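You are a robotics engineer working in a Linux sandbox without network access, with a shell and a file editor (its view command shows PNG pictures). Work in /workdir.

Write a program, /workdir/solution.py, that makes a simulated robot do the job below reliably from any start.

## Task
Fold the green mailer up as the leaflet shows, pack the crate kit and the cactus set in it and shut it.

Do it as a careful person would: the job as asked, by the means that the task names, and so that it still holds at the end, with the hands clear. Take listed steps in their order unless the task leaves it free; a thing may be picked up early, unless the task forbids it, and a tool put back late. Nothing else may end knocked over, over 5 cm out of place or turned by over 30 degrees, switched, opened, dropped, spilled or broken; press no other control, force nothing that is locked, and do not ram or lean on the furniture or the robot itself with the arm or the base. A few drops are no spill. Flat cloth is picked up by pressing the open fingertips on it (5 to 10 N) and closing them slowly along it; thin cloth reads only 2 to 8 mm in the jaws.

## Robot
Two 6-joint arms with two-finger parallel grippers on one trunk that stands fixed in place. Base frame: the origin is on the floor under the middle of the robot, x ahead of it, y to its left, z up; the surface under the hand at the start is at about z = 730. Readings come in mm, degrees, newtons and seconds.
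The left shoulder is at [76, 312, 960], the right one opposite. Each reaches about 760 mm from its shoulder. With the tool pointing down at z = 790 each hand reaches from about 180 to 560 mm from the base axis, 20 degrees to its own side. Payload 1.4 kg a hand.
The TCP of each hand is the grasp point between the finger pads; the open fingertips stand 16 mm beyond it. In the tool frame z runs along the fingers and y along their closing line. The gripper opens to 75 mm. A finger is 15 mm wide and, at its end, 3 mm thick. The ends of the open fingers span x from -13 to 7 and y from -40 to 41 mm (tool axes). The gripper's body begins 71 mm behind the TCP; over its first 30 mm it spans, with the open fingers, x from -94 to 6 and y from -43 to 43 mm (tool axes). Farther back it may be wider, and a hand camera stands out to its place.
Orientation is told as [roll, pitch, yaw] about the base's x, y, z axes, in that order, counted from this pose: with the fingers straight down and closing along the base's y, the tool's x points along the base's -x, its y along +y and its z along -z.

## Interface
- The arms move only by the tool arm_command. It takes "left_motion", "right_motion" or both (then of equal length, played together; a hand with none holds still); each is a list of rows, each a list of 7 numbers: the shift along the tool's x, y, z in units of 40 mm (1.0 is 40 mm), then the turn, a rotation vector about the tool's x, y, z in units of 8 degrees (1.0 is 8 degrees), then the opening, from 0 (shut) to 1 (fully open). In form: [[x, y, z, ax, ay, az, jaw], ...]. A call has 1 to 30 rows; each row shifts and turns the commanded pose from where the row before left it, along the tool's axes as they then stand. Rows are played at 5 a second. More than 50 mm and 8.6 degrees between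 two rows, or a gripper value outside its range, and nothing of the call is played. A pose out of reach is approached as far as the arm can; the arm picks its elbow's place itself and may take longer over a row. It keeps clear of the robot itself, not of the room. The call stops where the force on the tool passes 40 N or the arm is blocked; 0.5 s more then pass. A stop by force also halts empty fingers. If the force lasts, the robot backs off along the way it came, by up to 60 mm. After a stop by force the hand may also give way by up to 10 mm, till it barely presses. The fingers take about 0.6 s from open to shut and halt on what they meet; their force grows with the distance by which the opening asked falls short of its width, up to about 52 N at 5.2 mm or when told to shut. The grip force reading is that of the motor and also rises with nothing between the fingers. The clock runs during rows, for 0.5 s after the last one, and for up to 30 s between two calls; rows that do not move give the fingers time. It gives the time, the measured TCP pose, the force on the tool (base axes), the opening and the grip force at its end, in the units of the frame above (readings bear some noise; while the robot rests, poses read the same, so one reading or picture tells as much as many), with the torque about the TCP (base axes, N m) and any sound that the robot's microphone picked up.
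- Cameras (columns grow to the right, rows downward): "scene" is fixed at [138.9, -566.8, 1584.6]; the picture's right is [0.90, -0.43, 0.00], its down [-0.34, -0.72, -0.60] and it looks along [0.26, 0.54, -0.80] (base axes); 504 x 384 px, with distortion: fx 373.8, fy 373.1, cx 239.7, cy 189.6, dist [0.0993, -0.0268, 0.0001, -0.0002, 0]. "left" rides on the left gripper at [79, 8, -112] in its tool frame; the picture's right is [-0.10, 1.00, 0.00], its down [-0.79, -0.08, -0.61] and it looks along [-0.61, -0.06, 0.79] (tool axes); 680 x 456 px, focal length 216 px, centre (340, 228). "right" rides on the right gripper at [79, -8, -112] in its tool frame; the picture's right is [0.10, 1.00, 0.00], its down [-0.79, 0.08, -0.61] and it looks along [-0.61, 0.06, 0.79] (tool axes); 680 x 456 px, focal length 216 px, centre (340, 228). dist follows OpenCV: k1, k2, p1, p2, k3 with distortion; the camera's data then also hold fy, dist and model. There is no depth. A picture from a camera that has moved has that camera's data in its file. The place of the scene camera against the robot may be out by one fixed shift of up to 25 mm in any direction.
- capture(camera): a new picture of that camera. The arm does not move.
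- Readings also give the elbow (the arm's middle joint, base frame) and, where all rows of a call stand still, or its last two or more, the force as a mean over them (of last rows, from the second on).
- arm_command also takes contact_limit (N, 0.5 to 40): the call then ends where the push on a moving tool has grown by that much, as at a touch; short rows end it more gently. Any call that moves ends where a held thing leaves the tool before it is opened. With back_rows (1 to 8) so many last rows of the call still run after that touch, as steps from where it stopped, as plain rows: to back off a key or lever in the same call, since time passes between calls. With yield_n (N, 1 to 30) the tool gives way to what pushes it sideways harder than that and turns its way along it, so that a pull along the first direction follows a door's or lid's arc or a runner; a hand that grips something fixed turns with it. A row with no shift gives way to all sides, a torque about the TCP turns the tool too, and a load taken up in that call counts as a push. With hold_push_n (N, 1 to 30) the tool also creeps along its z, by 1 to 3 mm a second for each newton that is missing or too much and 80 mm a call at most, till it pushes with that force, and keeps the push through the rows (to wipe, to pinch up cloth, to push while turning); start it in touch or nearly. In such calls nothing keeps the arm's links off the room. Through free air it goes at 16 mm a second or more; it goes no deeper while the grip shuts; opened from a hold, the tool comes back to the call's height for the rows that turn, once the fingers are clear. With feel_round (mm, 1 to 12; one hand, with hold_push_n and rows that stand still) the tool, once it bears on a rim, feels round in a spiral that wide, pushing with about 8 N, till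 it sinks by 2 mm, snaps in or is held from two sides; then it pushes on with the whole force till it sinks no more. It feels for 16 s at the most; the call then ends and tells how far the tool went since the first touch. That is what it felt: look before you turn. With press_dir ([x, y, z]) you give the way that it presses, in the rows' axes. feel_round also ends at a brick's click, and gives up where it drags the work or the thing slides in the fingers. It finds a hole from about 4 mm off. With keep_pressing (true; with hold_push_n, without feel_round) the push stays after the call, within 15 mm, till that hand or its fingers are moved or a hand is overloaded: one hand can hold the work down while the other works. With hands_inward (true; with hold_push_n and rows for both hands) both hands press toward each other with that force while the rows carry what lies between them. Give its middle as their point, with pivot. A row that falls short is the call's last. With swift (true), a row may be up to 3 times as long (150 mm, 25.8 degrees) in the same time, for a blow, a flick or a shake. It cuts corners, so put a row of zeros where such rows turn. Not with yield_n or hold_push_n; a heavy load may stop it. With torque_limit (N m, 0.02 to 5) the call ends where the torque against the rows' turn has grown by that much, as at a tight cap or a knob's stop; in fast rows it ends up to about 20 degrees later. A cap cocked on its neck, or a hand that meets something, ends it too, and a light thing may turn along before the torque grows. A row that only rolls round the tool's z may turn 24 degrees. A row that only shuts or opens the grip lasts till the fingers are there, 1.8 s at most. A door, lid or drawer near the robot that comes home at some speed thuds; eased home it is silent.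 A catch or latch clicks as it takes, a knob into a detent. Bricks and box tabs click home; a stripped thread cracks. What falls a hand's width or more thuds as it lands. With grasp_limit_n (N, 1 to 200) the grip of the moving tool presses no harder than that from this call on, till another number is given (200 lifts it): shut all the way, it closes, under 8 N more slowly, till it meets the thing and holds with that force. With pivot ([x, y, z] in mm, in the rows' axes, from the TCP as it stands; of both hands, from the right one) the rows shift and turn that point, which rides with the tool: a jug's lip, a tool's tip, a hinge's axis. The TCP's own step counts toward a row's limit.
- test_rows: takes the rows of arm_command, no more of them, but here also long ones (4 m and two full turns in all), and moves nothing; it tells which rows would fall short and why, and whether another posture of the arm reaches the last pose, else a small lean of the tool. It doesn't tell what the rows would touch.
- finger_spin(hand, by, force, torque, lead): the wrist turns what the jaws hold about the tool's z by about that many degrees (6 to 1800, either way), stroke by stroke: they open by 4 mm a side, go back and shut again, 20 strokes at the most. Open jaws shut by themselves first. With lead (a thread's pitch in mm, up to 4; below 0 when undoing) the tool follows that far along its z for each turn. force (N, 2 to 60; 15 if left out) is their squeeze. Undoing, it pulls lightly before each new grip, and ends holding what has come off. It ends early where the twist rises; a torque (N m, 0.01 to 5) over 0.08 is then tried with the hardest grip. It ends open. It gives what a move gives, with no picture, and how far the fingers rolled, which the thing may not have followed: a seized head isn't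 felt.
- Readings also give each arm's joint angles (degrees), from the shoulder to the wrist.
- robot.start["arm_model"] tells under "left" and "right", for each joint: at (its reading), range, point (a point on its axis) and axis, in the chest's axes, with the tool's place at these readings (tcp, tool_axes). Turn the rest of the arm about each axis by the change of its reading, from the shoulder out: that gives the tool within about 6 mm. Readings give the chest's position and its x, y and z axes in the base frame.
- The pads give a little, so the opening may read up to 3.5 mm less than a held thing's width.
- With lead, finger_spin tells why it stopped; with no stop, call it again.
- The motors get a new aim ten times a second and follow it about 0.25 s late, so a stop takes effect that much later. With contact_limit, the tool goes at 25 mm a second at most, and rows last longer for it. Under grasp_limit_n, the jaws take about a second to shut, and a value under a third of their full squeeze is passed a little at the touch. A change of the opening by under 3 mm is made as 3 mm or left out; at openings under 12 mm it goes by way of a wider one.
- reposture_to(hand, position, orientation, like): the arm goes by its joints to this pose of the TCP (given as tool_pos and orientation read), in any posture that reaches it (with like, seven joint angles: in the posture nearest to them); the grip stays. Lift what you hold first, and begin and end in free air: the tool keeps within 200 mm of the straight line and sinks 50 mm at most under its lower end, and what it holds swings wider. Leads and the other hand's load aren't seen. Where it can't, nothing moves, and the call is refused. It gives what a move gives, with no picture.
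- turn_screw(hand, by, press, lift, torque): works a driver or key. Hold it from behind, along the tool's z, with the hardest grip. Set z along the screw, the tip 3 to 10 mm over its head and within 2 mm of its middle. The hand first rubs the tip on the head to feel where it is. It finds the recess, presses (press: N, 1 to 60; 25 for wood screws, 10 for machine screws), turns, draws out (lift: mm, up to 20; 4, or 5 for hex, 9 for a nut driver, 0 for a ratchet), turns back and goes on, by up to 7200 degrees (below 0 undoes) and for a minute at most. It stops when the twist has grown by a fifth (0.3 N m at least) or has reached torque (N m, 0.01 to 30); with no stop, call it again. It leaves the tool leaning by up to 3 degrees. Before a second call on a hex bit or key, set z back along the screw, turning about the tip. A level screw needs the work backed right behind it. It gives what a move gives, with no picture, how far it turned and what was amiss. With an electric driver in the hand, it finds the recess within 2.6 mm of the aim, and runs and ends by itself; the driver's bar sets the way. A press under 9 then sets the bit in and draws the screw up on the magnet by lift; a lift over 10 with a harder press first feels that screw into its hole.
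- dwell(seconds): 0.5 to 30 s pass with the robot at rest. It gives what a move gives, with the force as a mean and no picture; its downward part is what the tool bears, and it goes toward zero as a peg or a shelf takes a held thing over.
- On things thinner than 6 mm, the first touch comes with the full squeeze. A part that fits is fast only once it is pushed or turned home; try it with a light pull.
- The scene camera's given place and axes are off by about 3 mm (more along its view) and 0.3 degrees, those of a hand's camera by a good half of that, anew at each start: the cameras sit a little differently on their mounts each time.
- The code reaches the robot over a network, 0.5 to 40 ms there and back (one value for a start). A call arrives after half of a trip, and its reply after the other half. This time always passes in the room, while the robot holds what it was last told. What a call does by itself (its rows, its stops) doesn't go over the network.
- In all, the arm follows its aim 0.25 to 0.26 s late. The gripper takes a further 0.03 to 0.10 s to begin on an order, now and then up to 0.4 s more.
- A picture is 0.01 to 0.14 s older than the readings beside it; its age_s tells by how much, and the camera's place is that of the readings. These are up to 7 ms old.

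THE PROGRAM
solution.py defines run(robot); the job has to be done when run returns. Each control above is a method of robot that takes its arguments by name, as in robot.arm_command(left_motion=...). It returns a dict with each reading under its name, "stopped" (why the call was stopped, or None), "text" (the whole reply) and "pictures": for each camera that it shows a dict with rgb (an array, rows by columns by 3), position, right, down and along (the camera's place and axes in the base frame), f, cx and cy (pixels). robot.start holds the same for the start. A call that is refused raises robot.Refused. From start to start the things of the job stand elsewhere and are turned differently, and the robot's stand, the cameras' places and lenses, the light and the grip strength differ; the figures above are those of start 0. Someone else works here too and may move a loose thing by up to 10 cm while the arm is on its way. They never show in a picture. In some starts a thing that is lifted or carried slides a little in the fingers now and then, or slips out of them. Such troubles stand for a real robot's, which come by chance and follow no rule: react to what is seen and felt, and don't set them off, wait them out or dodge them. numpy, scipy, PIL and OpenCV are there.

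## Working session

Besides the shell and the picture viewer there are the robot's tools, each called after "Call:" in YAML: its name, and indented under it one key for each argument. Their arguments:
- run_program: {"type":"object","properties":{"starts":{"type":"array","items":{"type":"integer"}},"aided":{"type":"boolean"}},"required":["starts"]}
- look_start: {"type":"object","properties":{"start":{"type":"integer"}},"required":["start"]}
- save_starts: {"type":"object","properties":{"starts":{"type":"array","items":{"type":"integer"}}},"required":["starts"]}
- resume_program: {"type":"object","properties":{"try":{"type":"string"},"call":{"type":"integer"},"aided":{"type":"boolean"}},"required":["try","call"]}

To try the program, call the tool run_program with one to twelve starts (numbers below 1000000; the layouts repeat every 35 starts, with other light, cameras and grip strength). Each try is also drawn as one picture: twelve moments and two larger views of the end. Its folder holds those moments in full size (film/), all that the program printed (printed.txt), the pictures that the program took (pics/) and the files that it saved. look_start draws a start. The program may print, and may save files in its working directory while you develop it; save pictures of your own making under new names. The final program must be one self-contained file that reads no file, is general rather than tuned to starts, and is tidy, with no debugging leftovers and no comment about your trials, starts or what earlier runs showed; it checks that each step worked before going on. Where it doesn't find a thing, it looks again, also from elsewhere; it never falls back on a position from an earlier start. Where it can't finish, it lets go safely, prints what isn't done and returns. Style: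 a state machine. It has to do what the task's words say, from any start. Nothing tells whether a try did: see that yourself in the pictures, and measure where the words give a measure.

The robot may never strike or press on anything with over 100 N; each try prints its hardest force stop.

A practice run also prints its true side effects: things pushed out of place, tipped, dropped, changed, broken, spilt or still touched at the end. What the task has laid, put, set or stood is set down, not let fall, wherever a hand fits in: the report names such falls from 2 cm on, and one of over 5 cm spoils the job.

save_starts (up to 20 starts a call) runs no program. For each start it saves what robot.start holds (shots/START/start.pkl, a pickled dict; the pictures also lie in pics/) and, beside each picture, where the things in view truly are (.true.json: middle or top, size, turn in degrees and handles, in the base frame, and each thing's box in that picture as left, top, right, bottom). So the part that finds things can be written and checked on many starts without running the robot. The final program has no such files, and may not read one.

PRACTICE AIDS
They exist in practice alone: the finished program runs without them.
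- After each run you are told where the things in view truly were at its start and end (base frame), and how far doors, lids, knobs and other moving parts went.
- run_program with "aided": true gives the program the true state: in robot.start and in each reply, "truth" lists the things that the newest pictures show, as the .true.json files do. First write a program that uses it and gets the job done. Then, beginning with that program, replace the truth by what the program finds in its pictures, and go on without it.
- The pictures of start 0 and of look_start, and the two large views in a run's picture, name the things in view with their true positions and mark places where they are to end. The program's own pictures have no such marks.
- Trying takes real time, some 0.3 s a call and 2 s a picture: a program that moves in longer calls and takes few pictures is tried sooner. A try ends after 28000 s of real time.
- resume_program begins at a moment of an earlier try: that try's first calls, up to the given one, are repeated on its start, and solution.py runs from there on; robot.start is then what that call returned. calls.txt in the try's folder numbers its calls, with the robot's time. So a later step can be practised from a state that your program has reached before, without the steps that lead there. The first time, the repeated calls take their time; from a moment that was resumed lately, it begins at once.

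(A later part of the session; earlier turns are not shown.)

```bash
cd /workdir && ls src && wc -l src/*
```

```text
a_core.py
b_view.py
c_model.py
d_cal.py
dev.py
dry_dev.py
e_hand.py
f_job.py
g_1.py
x.py
  351 src/a_core.py
   84 src/b_view.py
  213 src/c_model.py
   46 src/d_cal.py
   74 src/dev.py
   37 src/dry_dev.py
  115 src/e_hand.py
   71 src/f_job.py
  157 src/g_1.py
    4 src/x.py
 1152 total
```

```bash
cd /workdir && cat src/a_core.py src/b_view.py
```

```text
"""Folds a roll-end mailer, packs two small boxes in it and shuts it."""
import cv2
import numpy as np
from scipy.optimize import least_squares

# ---------------------------------------------------------------- geometry
TABLE_Z = 730.0
TIP = 16.0  # the fingertips stand this far beyond the TCP
DOWN = np.diag([-1.0, 1.0, -1.0])
EX, EY, EZ = np.eye(3)
HANDS = ("left", "right")


class Trouble(Exception):
    """A step that did not work."""


def vec(*a):
    return np.array(a, float)


def unit(v):
    v = np.asarray(v, float)
    return v / np.linalg.norm(v)


def rotv(v):
    """Rotation matrix of a rotation vector in radians."""
    return cv2.Rodrigues(np.asarray(v, float))[0]


def logm(R):
    return cv2.Rodrigues(np.ascontiguousarray(R))[0].ravel()


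def turn(axis, deg):
    return rotv(np.asarray(axis, float) * np.radians(deg))


def from_rpy(r, p, y):
    return turn(EZ, y) @ turn(EY, p) @ turn(EX, r) @ DOWN


def sin(deg):
    return np.sin(np.radians(deg))


def cos(deg):
    return np.cos(np.radians(deg))


def wrap(deg):
    return (deg + 180.0) % 360.0 - 180.0


def tool_frame(along, back):
    """Tool axes: fingers along `along`, the camera's side toward `back`."""
    z = unit(along)
    x = unit(np.asarray(back, float) - z * (z @ back))
    return np.column_stack([x, np.cross(z, x), z])


# ---------------------------------------------------------------- one arm
JOINTS = [0, 1, 3, 4, 5, 6]
GAIN = vec(80, 80, 80, 10, 10, 10)  # N m per radian
LAG = vec(0.2, 0.6, 0.35, 0.25, 0.35, 0.3)  # degrees that friction holds a joint back
# calibration: joint offsets, camera shift and turn, sag under weight, backlash
CAL_MEAN = np.r_[np.zeros(12), 0, 0.03, 0.08, 0.35, 0.1, 0, -0.12, np.zeros(5)]
CAL_SPREAD = np.r_[[2.0] * 6, [1.5] * 3, [0.2] * 3, 0.01, 0.03, 0.06, 0.2, 0.2, 0.01, [0.08] * 6]


class Arm:
    """Kinematics of one arm, with the difference between read and true pose."""

    def __init__(self, start, side):
        model = start["arm_model"][side]
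        chest = np.array(start["chest position"], float)
        self.side = side
        self.sign = 1 if side == "left" else -1
        self.q0 = np.array(model["at"])[JOINTS]
        self.limits = np.array(model["range"])[JOINTS]
        self.points = np.array(model["point"])[JOINTS] + chest
        self.axes = np.array([unit(a) for a in np.array(model["axis"])[JOINTS]])
        self.tcp0 = np.array(model["tcp"]) + chest
        u, _, vt = np.linalg.svd(np.array(model["tool_axes"]).T)
        self.rot0 = u @ vt
        self.cal = CAL_MEAN.copy()
        self.way = np.zeros(6)  # the way that each joint last went
        self.lag = np.array([-LAG, LAG])
        self.jaw = 1.0
        self.q = self.q0.copy()
        self.read(start)
        self.sync()

    def chain(self, q):
        R, t = np.eye(3), np.zeros(3)
        points, axes = np.zeros((6, 3)), np.zeros((6, 3))
        for i in range(6):
            points[i], axes[i] = R @ self.points[i] + t, R @ self.axes[i]
            step = rotv(self.axes[i] * np.radians(q[i] - self.q0[i]))
            t = t + R @ (self.points[i] - step @ self.points[i])
            R = R @ step
        return R @ self.tcp0 + t, R @ self.rot0, points, axes

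    def fk(self, q):
        return self.chain(q)[:2]

    def ik(self, p, R, q=None):
        """Joint angles for a TCP pose, or None."""
        if q is None:
            d = p - self.points[0]
            q = vec(-self.sign * np.degrees(np.arctan2(d[1], d[0])), 45, 70, 50, 90, 0)
            Rq = self.fk(q)[1]
            q[5] = self.sign * np.degrees(np.arctan2(R[:, 0] @ Rq[:, 1], R[:, 0] @ Rq[:, 0])) * (Rq[:, 2] @ self.chain(q)[3][5]) * self.sign
        q = np.array(q, float)
        for _ in range(40):
            pc, Rc, points, axes = self.chain(q)
            err = np.r_[p - pc, 200 * logm(R @ Rc.T)]
            if np.abs(err).max() < 0.02:
                return q
            jac = np.vstack([np.cross(axes, pc - points).T, 200 * axes.T])
            dq = np.degrees(np.linalg.solve(jac.T @ jac + 25 * np.eye(6), jac.T @ err))
            q = q + dq * min(1.0, 25 / np.abs(dq).max())
        return None

    def margin(self, q):
        """Degrees from the nearest joint limit."""
        if q is None:
            return -99.0
        return min((q - self.limits[:, 0]).min(), (self.limits[:, 1] - q).min())

    def weight_torque(self, q):
        p, R, pts, axes = self.chain(q)
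        middles = [(pts[1] + pts[2]) / 2, (pts[2] + pts[3]) / 2, pts[4], p - R @ vec(40, 0, 110)]
        torque = np.zeros(6)
        for middle, kg, n in zip(middles, (1.3, 1.0, 0.8, 0.7), (2, 3, 4, 6)):
            d = middle - pts[:n]
            torque[:n] += 0.0098 * kg * (d[:, 0] * axes[:n, 1] - d[:, 1] * axes[:n, 0])
        return torque

    def slack(self, q, way, cal=None, torque=None):
        """True minus read joint angles."""
        cal = self.cal if cal is None else cal
        torque = self.weight_torque(q) if torque is None else torque
        return cal[:6] + cal[12:18] * torque + cal[18:24] * way

    def read(self, reply):
        s = self.side
        self.read_pose = np.array(reply[s + "_tool_pos"], float), from_rpy(*reply[s + "_orientation"])
        rough = np.array(reply[s + "_joint angles"], float)[JOINTS]
        fine = self.ik(*self.read_pose, rough)
        self.q = rough if fine is None else (rough + fine) / 2
        self.gap = reply[s + "_finger_gap"]
        self.force = np.array(reply[s + "_wrist_force"], float)

    def sync(self):
        """Takes the commanded pose to be where the arm is."""
        self.cmd = self.read_pose
        self.q_cmd = self.q.copy()
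        self.q_aim = self.q.copy()
        self.push = np.zeros(4)
        self.trim = np.zeros(6)  # how far the commands lead, to bear an unforeseen load

    def pose(self):
        """True place of the fingertips and the tool's axes."""
        return self.pose_at(self.q)

    def pose_at(self, q):
        p, R = self.fk(q + self.slack(q, self.way))
        return p + TIP * R[:, 2], R

    def aim(self):
        return self.pose_at(self.q_aim)

    def hulls(self, whole):
        """Corner points of convex pieces that enclose the hand, or the whole arm."""
        tip, R = self.pose()

        def slab(x0, x1, y0, y1, z):
            return [tip + R @ vec(x, y, -z) for x in (x0, x1) for y in (y0, y1)]

        half = self.gap / 2
        out = [slab(-96, 8, -46, 46, 85) + slab(-96, 8, -46, 46, 120), slab(-80, -8, -36, 36, 120) + slab(-80, -8, -36, 36, 175)]
        for s in (-1, 1):
            knee = slab(-28, 7, s * half, s * (half + 13), 35)
            out += [slab(-8, 7, s * half, s * (half + 4), -1) + knee, knee + slab(-90, 7, s * half * 0.3, s * (half * 0.3 + 34), 85)]
        if whole:
            out.append(slab(-20, 102, -24, 24, 112) + slab(-20, 102, -24, 24, 160))
            joints = self.chain(self.q + self.cal[:6])[2]
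            ball = 55 * np.vstack([np.eye(3), -np.eye(3), np.mgrid[-1:2:2, -1:2:2, -1:2:2].reshape(3, -1).T * 0.58])
            out += [np.vstack([a + ball, b + ball]) for a, b in zip(joints, joints[1:])]
        return [np.array(points) for points in out]

    def solve(self, tip, R, q=None):
        """Joint readings at which the fingertips truly have this pose, or None."""
        q = self.ik(tip - TIP * R[:, 2], R, q)
        if q is None:
            return None
        return q - self.slack(q - self.slack(q, self.way), self.way)

    def reach(self, tip, R):
        return self.margin(self.solve(tip, R))

    def row(self, q, push, jaw, assist=1.0):
        """The next row: aims at joint angles q, ahead of friction, pushing with `push` newtons."""
        self.way = np.clip(self.way + (q - self.q_aim) / 0.1, -1, 1)
        self.q_aim, self.push, self.jaw = q, push, jaw
        lag = self.lag.mean(0) + assist * self.way * (self.lag[1] - self.lag[0]) / 2
        return self.row_to(q + lag + self.trim + self.wind_up(q, push))

    def wind_up(self, q, push):
        if not push.any():
            return np.zeros(6)
        p, R, points, axes = self.chain(q)
        spot = p + TIP * R[:, 2] + push[3] * R[:, 1]
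        return np.degrees(np.cross(axes, spot - points) @ push[:3] / 1000 / GAIN)

    def row_to(self, q_cmd):
        q_cmd = np.clip(q_cmd, self.limits[:, 0] + 0.5, self.limits[:, 1] - 0.5)
        p0, R0 = self.cmd
        p, R = self.fk(q_cmd)
        shift, spin = R0.T @ (p - p0), np.degrees(logm(R0.T @ R))
        share = min(1.0, 49 / max(np.linalg.norm(shift), 1e-9), 8.5 / max(np.linalg.norm(spin), 1e-9))
        shift, spin = shift * share, spin * share
        self.cmd = p0 + R0 @ shift, R0 @ rotv(np.radians(spin))
        self.q_cmd = q_cmd
        return [float(x) for x in (*(shift / 40), *(spin / 8), self.jaw)]

    def learn_lag(self):
        """At rest in free air: notes how far each joint stays behind its command."""
        seen = self.q_cmd - self.q
        for j in range(6):
            if abs(self.way[j]) > 0.99 and abs(self.q_aim[j] - self.q[j]) < 0.8:
                k = int(self.way[j] > 0)
                self.lag[k, j] += 0.3 * (seen[j] - self.lag[k, j])

    def mend_row(self):
        """A row that takes out what is left between aim and reading."""
        err = self.q_aim - self.q
        q_cmd = self.q_cmd.copy()
        for j in np.flatnonzero(np.abs(err) > vec(0.06, 0.06, 0.07, 0.12, 0.15, 0.3)):
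            way = np.sign(err[j])
            mid, half = self.lag[:, j].mean(), (self.lag[1, j] - self.lag[0, j]) / 2
            if way * (self.q_cmd[j] - self.q[j] - mid) > 0.5 * half:
                q_cmd[j] += err[j]
            else:
                q_cmd[j] = self.q_aim[j] + mid + 0.9 * way * half
            self.way[j] = way
        return self.row_to(q_cmd)


class Way:
    """A waypoint: fingertips' place, tool axes, and how to get there."""

    def __init__(self, tip=None, R=None, jaw=None, push=None, speed=30.0, rows=1, joints=False):
        self.tip, self.R, self.jaw, self.push = tip, R, jaw, push
        self.speed, self.rows, self.joints = speed, rows, joints


# ---------------------------------------------------------------- both arms
class Rig:
    """Plays waypoints on both arms."""

    def __init__(self, robot):
        self.robot = robot
        self.reply = robot.start
        self.arm = {side: Arm(robot.start, side) for side in HANDS}
        self.sounds = []
        self.scene_mend = None

    def plan(self, arm, ways):
        """Joint angles, push and opening for each row of a list of waypoints."""
        steps = []
        q, push, jaw = arm.q_aim, arm.push, arm.jaw
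        tip, R = arm.aim()
        for way in ways:
            tip1 = tip if way.tip is None else np.asarray(way.tip, float)
            R1 = R if way.R is None else way.R
            push1 = push if way.push is None else np.r_[way.push, 0.0][:4]
            jaw1 = jaw if way.jaw is None else way.jaw
            spin = logm(R.T @ R1)
            n = max(way.rows, np.linalg.norm(tip1 - tip) / way.speed,
                    np.degrees(np.linalg.norm(spin)) / min(7.0, way.speed * 0.6))
            q_from, q_to = q, arm.solve(tip1, R1) if way.joints else None
            if way.joints:
                if arm.margin(q_to) < 1:
                    raise Trouble("the %s hand cannot reach %s" % (arm.side, np.round(tip1)))
                poses = [arm.fk(q + (q_to - q) * k / 8) for k in range(9)]
                n = max([n] + [8 * max(np.linalg.norm(b[0] - a[0]) / way.speed,
                                       np.degrees(np.linalg.norm(logm(a[1].T @ b[1]))) / 7)
                               for a, b in zip(poses, poses[1:])])
            n = int(np.ceil(n - 1e-6))
            for k in range(1, n + 1):
                s = k / n
                if way.joints:
                    q = q_from + (q_to - q_from) * s
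                elif way.tip is not None or way.R is not None:
                    q = arm.solve(tip + (tip1 - tip) * s, R @ rotv(spin * s), q)
                    if arm.margin(q) < 0.5:
                        raise Trouble("the %s hand cannot reach %s" % (arm.side, np.round(tip1)))
                steps.append((q, push + (push1 - push) * s, jaw + (jaw1 - jaw) * s))
            tip, R, push, jaw = tip1, R1, push1, jaw1
        return steps

    def send(self, rows, **options):
        reply = self.robot.arm_command(**{side + "_motion": r for side, r in rows.items()}, **options)
        self.reply = reply
        for arm in self.arm.values():
            arm.read(reply)
        self.sounds += [line for line in reply["text"].split("\n") if "sound" in line or "click" in line]
        short = [key + ": " + str(reply[key]) for key in reply if "reach" in key]
        if reply["stopped"] or short:
            for side in rows:
                self.arm[side].sync()
            raise Trouble("a move was cut short: %s" % (reply["stopped"] or short[0]))

    def move(self, left=(), right=(), free=False, **options):
        """Plays the waypoints; `free` says that the hands end in free air."""
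        plans = {side: self.plan(self.arm[side], ways) for side, ways in zip(HANDS, (left, right)) if ways}
        total = max(len(p) for p in plans.values())
        for first in range(0, total, 30):
            count = min(30, total - first)
            rows = {}
            for side, steps in plans.items():
                arm = self.arm[side]
                if first < len(steps):
                    part = [arm.row(*step) for step in steps[first:first + count]]
                    rows[side] = part + [[0.0] * 6 + [arm.jaw]] * (count - len(part))
            self.send(rows, **options)
        if free:
            for side in plans:
                self.arm[side].learn_lag()

    def go(self, side, *ways, **options):
        self.move(**{side: ways}, **options)

    def settle(self, *sides, within=0.8, tries=3):
        """In free air: corrects until the fingertips are where they were aimed."""
        for _ in range(tries):
            off = [s for s in sides if np.linalg.norm(self.arm[s].pose()[0] - self.arm[s].aim()[0]) > within]
            if not off:
                return
            self.send({s: [self.arm[s].mend_row()] for s in off})

    def wait(self, seconds):
        reply = self.robot.dwell(seconds=seconds)
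        for arm in self.arm.values():
            arm.read(reply)

    def look(self, name):
        return View(name, self.robot.capture(camera=name)["pictures"][name], self.arm, self.scene_mend)


# ---------------------------------------------------------------- pictures
class View:
    """A picture with its camera; a hand's camera is placed by the arm's calibration."""

    def __init__(self, name, picture, arms, mend=None):
        self.name = name
        self.rgb = np.asarray(picture["rgb"])
        self.f = vec(picture["f"], picture.get("fy", picture["f"]))
        self.centre = vec(picture["cx"], picture["cy"])
        self.dist = np.asarray(picture.get("dist", np.zeros(5)), float)
        u, _, vt = np.linalg.svd(np.column_stack([picture[k] for k in ("right", "down", "along")]))
        self.R, self.p = u @ vt, np.array(picture["position"], float)
        self.arm = arm = arms.get(name)
        if arm is not None:
            tcp, tool = arm.read_pose
            self.mount = tool.T @ self.R, tool.T @ (self.p - tcp)
            self.q, self.way = arm.q.copy(), arm.way.copy()
            self.torque = arm.weight_torque(self.q)
            self.R, self.p = self.placed(arm.cal)
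        elif mend is not None:
            self.R, self.p = mend[0] @ self.R, self.p + mend[1]
        self.free = self.unhidden(arms)
        f = self.rgb.astype(np.float32)
        self.green = cv2.GaussianBlur((f[..., 1] - f[..., 0]) / (f.sum(-1) + 20), (0, 0), 0.7)
        self.mix = f[..., 1] - 0.85 * f[..., 0]

    def placed(self, cal):
        tcp, tool = self.arm.fk(self.q + self.arm.slack(self.q, self.way, cal, self.torque))
        return tool @ rotv(np.radians(cal[9:12])) @ self.mount[0], tcp + tool @ (self.mount[1] + cal[6:9])

    def unhidden(self, arms):
        """1 where the robot itself does not hide the scene."""
        mask = np.ones(self.rgb.shape[:2], np.uint8)
        for arm in arms.values():
            for hull in arm.hulls(whole=arm is not self.arm):
                hull = hull[(hull - self.p) @ self.R[:, 2] > 8]
                if len(hull) > 2:
                    uv = np.clip(self.project(hull), -3000, 3000).astype(np.int32)
                    cv2.fillConvexPoly(mask, cv2.convexHull(uv), 0)
        return cv2.erode(mask, np.ones((7, 7), np.uint8), borderValue=0).astype(np.float32)

    def project(self, points, R=None, p=None):
        c = (points - (self.p if p is None else p)) @ (self.R if R is None else R)
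        xy = c[..., :2] / np.maximum(c[..., 2:], 1.0)
        if self.dist.any():
            r2 = np.minimum((xy * xy).sum(-1, keepdims=True), 2.0)
            xy = xy * (1 + self.dist[0] * r2 + self.dist[1] * r2 * r2)
        return xy * self.f + self.centre

    def rays(self, uv):
        seen = xy = (uv - self.centre) / self.f
        for _ in range(4 * self.dist.any()):
            r2 = np.minimum((xy * xy).sum(-1, keepdims=True), 2.0)
            xy = seen / (1 + self.dist[0] * r2 + self.dist[1] * r2 * r2)
        return np.concatenate([xy, np.ones_like(xy[..., :1])], -1) @ self.R.T

    def on_plane(self, uv, z):
        rays = self.rays(uv)
        return self.p + rays * ((z - self.p[2]) / np.minimum(rays[..., 2:], -1e-3))

    def edges(self, uv, normal, reach):
        """Pixels along each normal to where the green ends, and whether it does."""
        s = np.arange(-reach - 3, reach + 3.01, 0.5)
        line = uv[:, None] + s[None, :, None] * normal[:, None]
        g = sample(self.green, line)
        before, after = g[:, :-12], np.minimum.reduce([g[:, k:len(s) - 12 + k] for k in (8, 10, 12)])
        valid = (before > GREEN) & (after < 0.45 * before) & (sample(self.free, line)[:, 6:-6] > 0.99)
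        score = valid * (g[:, 4:-8] - g[:, 8:-4]) * (1 - 0.4 * np.abs(s[6:-6]) / reach)
        k, rows = score.argmax(1), np.arange(len(uv))[:, None]
        window = sample(self.mix, line)[rows, k[:, None] + np.arange(13)]
        window[:, 6:] = np.minimum.accumulate(window[:, 6:], axis=1)
        share = (window - window[:, -1:]) / np.maximum(window[:, :1] - window[:, -1:], 1e-3)
        return s[k] + 0.5 * (np.clip(share, 0, 1).sum(1) - 0.5), score.max(1) > 0.02


GREEN = 0.05  # the least green index of the card


def sample(image, uv):
    flat = np.clip(uv, -9, 9999).astype(np.float32).reshape(-1, 2)
    rows = np.pad(flat, ((0, -len(flat) % 1000 or 1000), (0, 0))).reshape(-1, 1000, 2)
    return cv2.remap(image, rows, None, cv2.INTER_LINEAR).ravel()[:len(flat)].reshape(uv.shape[:-1])
```

```bash
cd /workdir && cat src/c_model.py
```

```text
# ---------------------------------------------------------------- the mailer
# Box axes: u along the long side, v toward the lid, w up; the origin lies under the middle of the base.
CARD = 3.0
HALF_U, HALF_V = 83.2, 48.6  # the base's creases
EAR_U, WING_U = 80.0, 72.0
TOP_U, INNER_U, END_U = 141.3, 148.1, 204.5
FRONT_V, LID_V, TUCK_V, TIP_V = 106.0, 106.7, 200.3, 252.4
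SIGN = {"left": -1, "right": 1}
OTHER = {"left": "right", "right": "left"}


def mirrored(half, flip):
    return half + [(u * flip[0], v * flip[1]) for u, v in half[::-1]]


def cut_pattern():
    """Each panel's parent, the way it lies from its crease, the crease's distance, and its outline."""
    tuck = [(67.5, TUCK_V), (67.5, 232.4), (64.8, 242.4), (57.5, 249.7), (47.5, TIP_V)]
    ear = [(EAR_U, 51.5), (120.5, 51.5), (124.8, 55.5), (124.8, 88), (99.5, 103), (EAR_U, 104)]
    wing = [(WING_U, 108.7), (82, 111), (92, 116.4), (100, 122.7), (109.5, 133), (121.2, 149), (121.2, 176.7),
            (WING_U, 194)]
    panels = {
        "base": (None, (0, 0), 0, mirrored([(HALF_U, -HALF_V), (HALF_U, HALF_V)], (-1, 1))),
        "front": ("base", (0, -1), HALF_V, mirrored([(EAR_U, -HALF_V), (EAR_U, -FRONT_V)], (-1, 1))),
        "back": ("base", (0, 1), HALF_V, mirrored([(EAR_U, HALF_V), (EAR_U, LID_V)], (-1, 1))),
        "lid": ("back", (0, 1), LID_V, mirrored([(WING_U, LID_V), (WING_U, TUCK_V)], (-1, 1))),
        "tuck": ("lid", (0, 1), TUCK_V, mirrored(tuck, (-1, 1))),
    }
    for side, s in SIGN.items():
        for name, parent, crease, outline in (
                ("front ear", "front", EAR_U, [(u, -v) for u, v in ear]),
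                ("back ear", "back", EAR_U, ear),
                ("wing", "lid", WING_U, wing),
                ("outer", "base", HALF_U, mirrored([(HALF_U, 49.8), (TOP_U, 49.8)], (1, -1))),
                ("top", side + " outer", TOP_U, mirrored([(TOP_U, 45.9), (INNER_U, 45.5)], (1, -1))),
                ("inner", side + " top", INNER_U, mirrored([(INNER_U, 45.5), (END_U, 42.6)], (1, -1)))):
            panels[side + " " + name] = (parent, (s, 0), crease, [(s * u, v) for u, v in outline])
    return panels


class Panel:
    """One flat piece of the blank, in the axes of the unfolded blank."""

    def __init__(self, name, parent, way, crease, outline):
        self.name, self.parent = name, parent
        self.way = vec(*way, 0)
        self.hinge, self.axis = self.way * crease + EZ * CARD / 2, np.cross(self.way, EZ)
        self.corners = np.array(outline, float)
        self.sides = np.roll(self.corners, -1, 0) - self.corners
        self.normals = np.array([unit([d[1], -d[0]]) for d in self.sides])
        self.normals *= np.sign(self.normals[0] @ (self.corners[0] - self.corners.mean(0)))
        self.offsets = (self.normals * self.corners).sum(1)

    def holds(self, uv):
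        return (uv @ self.normals.T < self.offsets).all(-1)

    def rim(self, panels):
        """Points along the outline, their outward normals, and whether the card is cut there."""
        rows = []
        for a, d, n in zip(self.corners, self.sides, self.normals):
            count = max(1, int(np.linalg.norm(d) / 4))
            rows += [[*(a + d * (k + 0.5) / count), 0, *n, 0] for k in range(count)]
        points, normals = np.array(rows)[:, :3], np.array(rows)[:, 3:]
        cut = ~np.any([p.holds((points + 0.8 * normals)[:, :2]) for p in panels], axis=0)
        plain = ~cut | (np.abs(points[:, :2]).min(1) > 12)  # all but the thumb notch and the tabs
        return points[plain], normals[plain], cut[plain]


PANELS = {name: Panel(name, *data) for name, data in cut_pattern().items()}
RIMS = {name: panel.rim(PANELS.values()) for name, panel in PANELS.items()}


def lineage(name):
    return [name] + lineage(PANELS[name].parent) if PANELS[name].parent else []


class Mailer:
    """Where the mailer lies and how far each crease is folded."""

    def __init__(self, place, angles=None):
        self.place = np.array(place, float)
        self.angle = dict(angles or {name: 0.0 for name in PANELS})

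    @property
    def R(self):
        return turn(EZ, self.place[2])

    def at(self, *uvw):
        return vec(*self.place[:2], TABLE_Z) + self.R @ vec(*uvw)

    def toward(self, *uvw):
        return self.R @ vec(*uvw)

    def local(self, point):
        return (point - self.at(0, 0, 0)) @ self.R

    def frames(self):
        out = {"base": (self.R, self.at(0, 0, 0))}
        for name, panel in PANELS.items():
            if panel.parent:
                R, p = out[panel.parent]
                fold = turn(panel.axis, self.angle[name])
                out[name] = R @ fold, p + R @ (panel.hinge - fold @ panel.hinge)
        return out

    def depth(self, frames, origin, rays, levels):
        """How far along each ray the first panel is met."""
        nearest = np.full(len(rays), np.inf)
        for name, (R, p) in frames.items():
            o, d = (origin - p) @ R, rays @ R
            for w in levels:
                t = (w - o[2]) / (d[:, 2] + 1e-12)
                met = (t > 0) & (t < nearest) & PANELS[name].holds(o[:2] + t[:, None] * d[:, :2])
                nearest[met] = t[met]
        return nearest

    def outline(self, view, names=PANELS):
        """The rim points where green should end in this picture: panel, point, pixel, normal."""
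        frames, parts = self.frames(), []
        for name in names:
            (R, p), (points, normals, cut) = frames[name], RIMS[name]
            face = CARD if (view.p - p) @ R[:, 2] > CARD / 2 else 0.0
            near, far = ((points + EZ * w) @ R.T + p for w in (face, CARD - face))
            parts.append((np.full(len(cut), list(PANELS).index(name)), near, far, normals @ R.T,
                          np.cross(normals, EZ) @ R.T, cut))
        owner, near, far, out, along, cut = (np.concatenate(x) for x in zip(*parts))
        uv = view.project(near)
        n = (view.project(near + along) - uv)[:, ::-1] * (1, -1)
        n /= np.linalg.norm(n, axis=1)[:, None] + 1e-9
        n *= np.sign(((view.project(near + out) - uv) * n).sum(1))[:, None]
        band = ((view.project(far) - uv) * n).sum(1)
        thick = ~cut & (band > 0)  # a fold's back is green as well
        near[thick], uv[thick] = far[thick], view.project(far[thick])
        z = (near - view.p) @ view.R[:, 2]
        ok = (z > 20) & (sample(view.free, uv) > 0.99)
        owner, near, uv, n, band, cut, z = (x[ok] for x in (owner, near, uv, n, band, cut, z))
        ok = self.depth(frames, view.p, view.rays(uv), [CARD / 2]) > z - 4
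        inside, close, beyond = (np.isfinite(self.depth(frames, view.p, view.rays(uv + k * n), [0.0, CARD]))
                                 for k in (-3.5, 2.0, 4.5))
        ok &= inside & ((cut & (band > 1.6)) | ~(close | beyond))
        return owner[ok], near[ok], uv[ok], n[ok]

    def matches(self, view, reach, names=PANELS):
        owner, points, uv, n = self.outline(view, names)
        off, found = view.edges(uv, n, reach)
        return owner, points, uv + off[:, None] * n, n, np.where(found, off, np.inf)

    def fit(self, views, loose=(), shift=10.0, reaches=(12, 8, 5, 3, 2)):
        """Moves the place and the `loose` creases onto the pictures' edges; gives the share that fits."""
        loose = list(loose)
        spread = np.r_[shift, shift, shift / 3, [12.0] * len(loose)]
        first = np.r_[self.place, [self.angle[k] for k in loose]]
        moves = np.array([[k in lineage(name) for k in loose] for name in PANELS], bool)
        x = first.copy()
        for reach in reaches:
            frames, rows, errors = self.frames(), [], []
            for view in views:
                owner, points, target, n, off = self.matches(view, reach)
                pulls = [np.tile(EX, (len(n), 1)), np.tile(EY, (len(n), 1)),
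                         np.cross(EZ, points - self.at(0, 0, 0)) * np.radians(1)]
                for i, k in enumerate(loose):
                    (R, p), panel = frames[k], PANELS[k]
                    pulls.append(np.cross(R @ panel.axis, points - R @ panel.hinge - p)
                                 * np.radians(1) * moves[owner, i, None])
                uv = view.project(points)
                rows.append(np.column_stack([((view.project(points + d) - uv) * n).sum(1) for d in pulls]))
                errors.append(off)
            off = np.concatenate(errors)
            jac, err, step = np.vstack(rows)[np.isfinite(off)], off[np.isfinite(off)], np.zeros(len(x))
            for _ in range(6):
                weight = 0.2 / (1 + ((err - jac @ step) / max(0.7, reach / 4)) ** 2)
                normal = jac.T @ (jac * weight[:, None]) + np.diag(spread ** -2.0)
                step = np.linalg.solve(normal, jac.T @ (err * weight) + (first - x) / spread ** 2)
            x = x + step
            self.place = x[:3].copy()
            self.angle.update(zip(loose, x[3:]))
        return (np.abs(err - jac @ step) < 1.5).sum() / max(len(off), 40)

    def scan(self, views, name, low, high):
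        """Tries one crease's angles; keeps the best and gives how many rim points speak for it."""
        names = [k for k in PANELS if name in lineage(k)]
        angles, scores = np.arange(low, high + 0.1, 2.0), []
        for angle in angles:
            self.angle[name] = angle
            off = np.concatenate([self.matches(view, 3, names)[4] for view in views])
            scores.append((1.4 * np.exp(-off ** 2 / 6) - 0.4).sum())
        self.angle[name] = angles[np.argmax(scores)]
        return max(scores)

    def cover(self, views, places):
        """For each place: how well the mailer's shape covers green and leaves the rest free."""
        own = Mailer((0, 0, 0), self.angle).frames()
        grid = np.mgrid[-208:209:13, -104:254:13].reshape(2, -1).T + 0.1
        body = np.vstack([np.pad(grid[PANELS[name].holds(grid)], ((0, 0), (0, 1))) @ R.T + p + R[:, 2] * CARD / 2
                          for name, (R, p) in own.items()])
        c, s = np.cos(np.radians(places[:, 2:])), np.sin(np.radians(places[:, 2:]))
        points = np.stack([places[:, :1] + c * body[:, 0] - s * body[:, 1],
                           places[:, 1:2] + s * body[:, 0] + c * body[:, 1], 0 * c + body[:, 2]], -1)
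        return sum(sample(np.clip((view.green - GREEN) * 40, -1, 1) * view.free, view.project(points)).mean(1)
                   for view in views)

    def search(self, views, span, spin):
        """Looks for the mailer within `span` mm and `spin` degrees of its last place."""
        step = max(span / 12, 4.0)
        while step > 2:
            ks, turns = np.arange(-span, span + 1, step), np.arange(-spin, spin + 0.1, step / 2)
            places = self.place + np.stack(np.meshgrid(ks, ks, turns), -1).reshape(-1, 3)
            scores = np.concatenate([self.cover(views, part) for part in np.array_split(places, len(places) // 2000 + 1)])
            self.place = places[scores.argmax()]
            span, spin, step = step * 1.5, step * 0.75, step / 2.5
        return scores.max()
```

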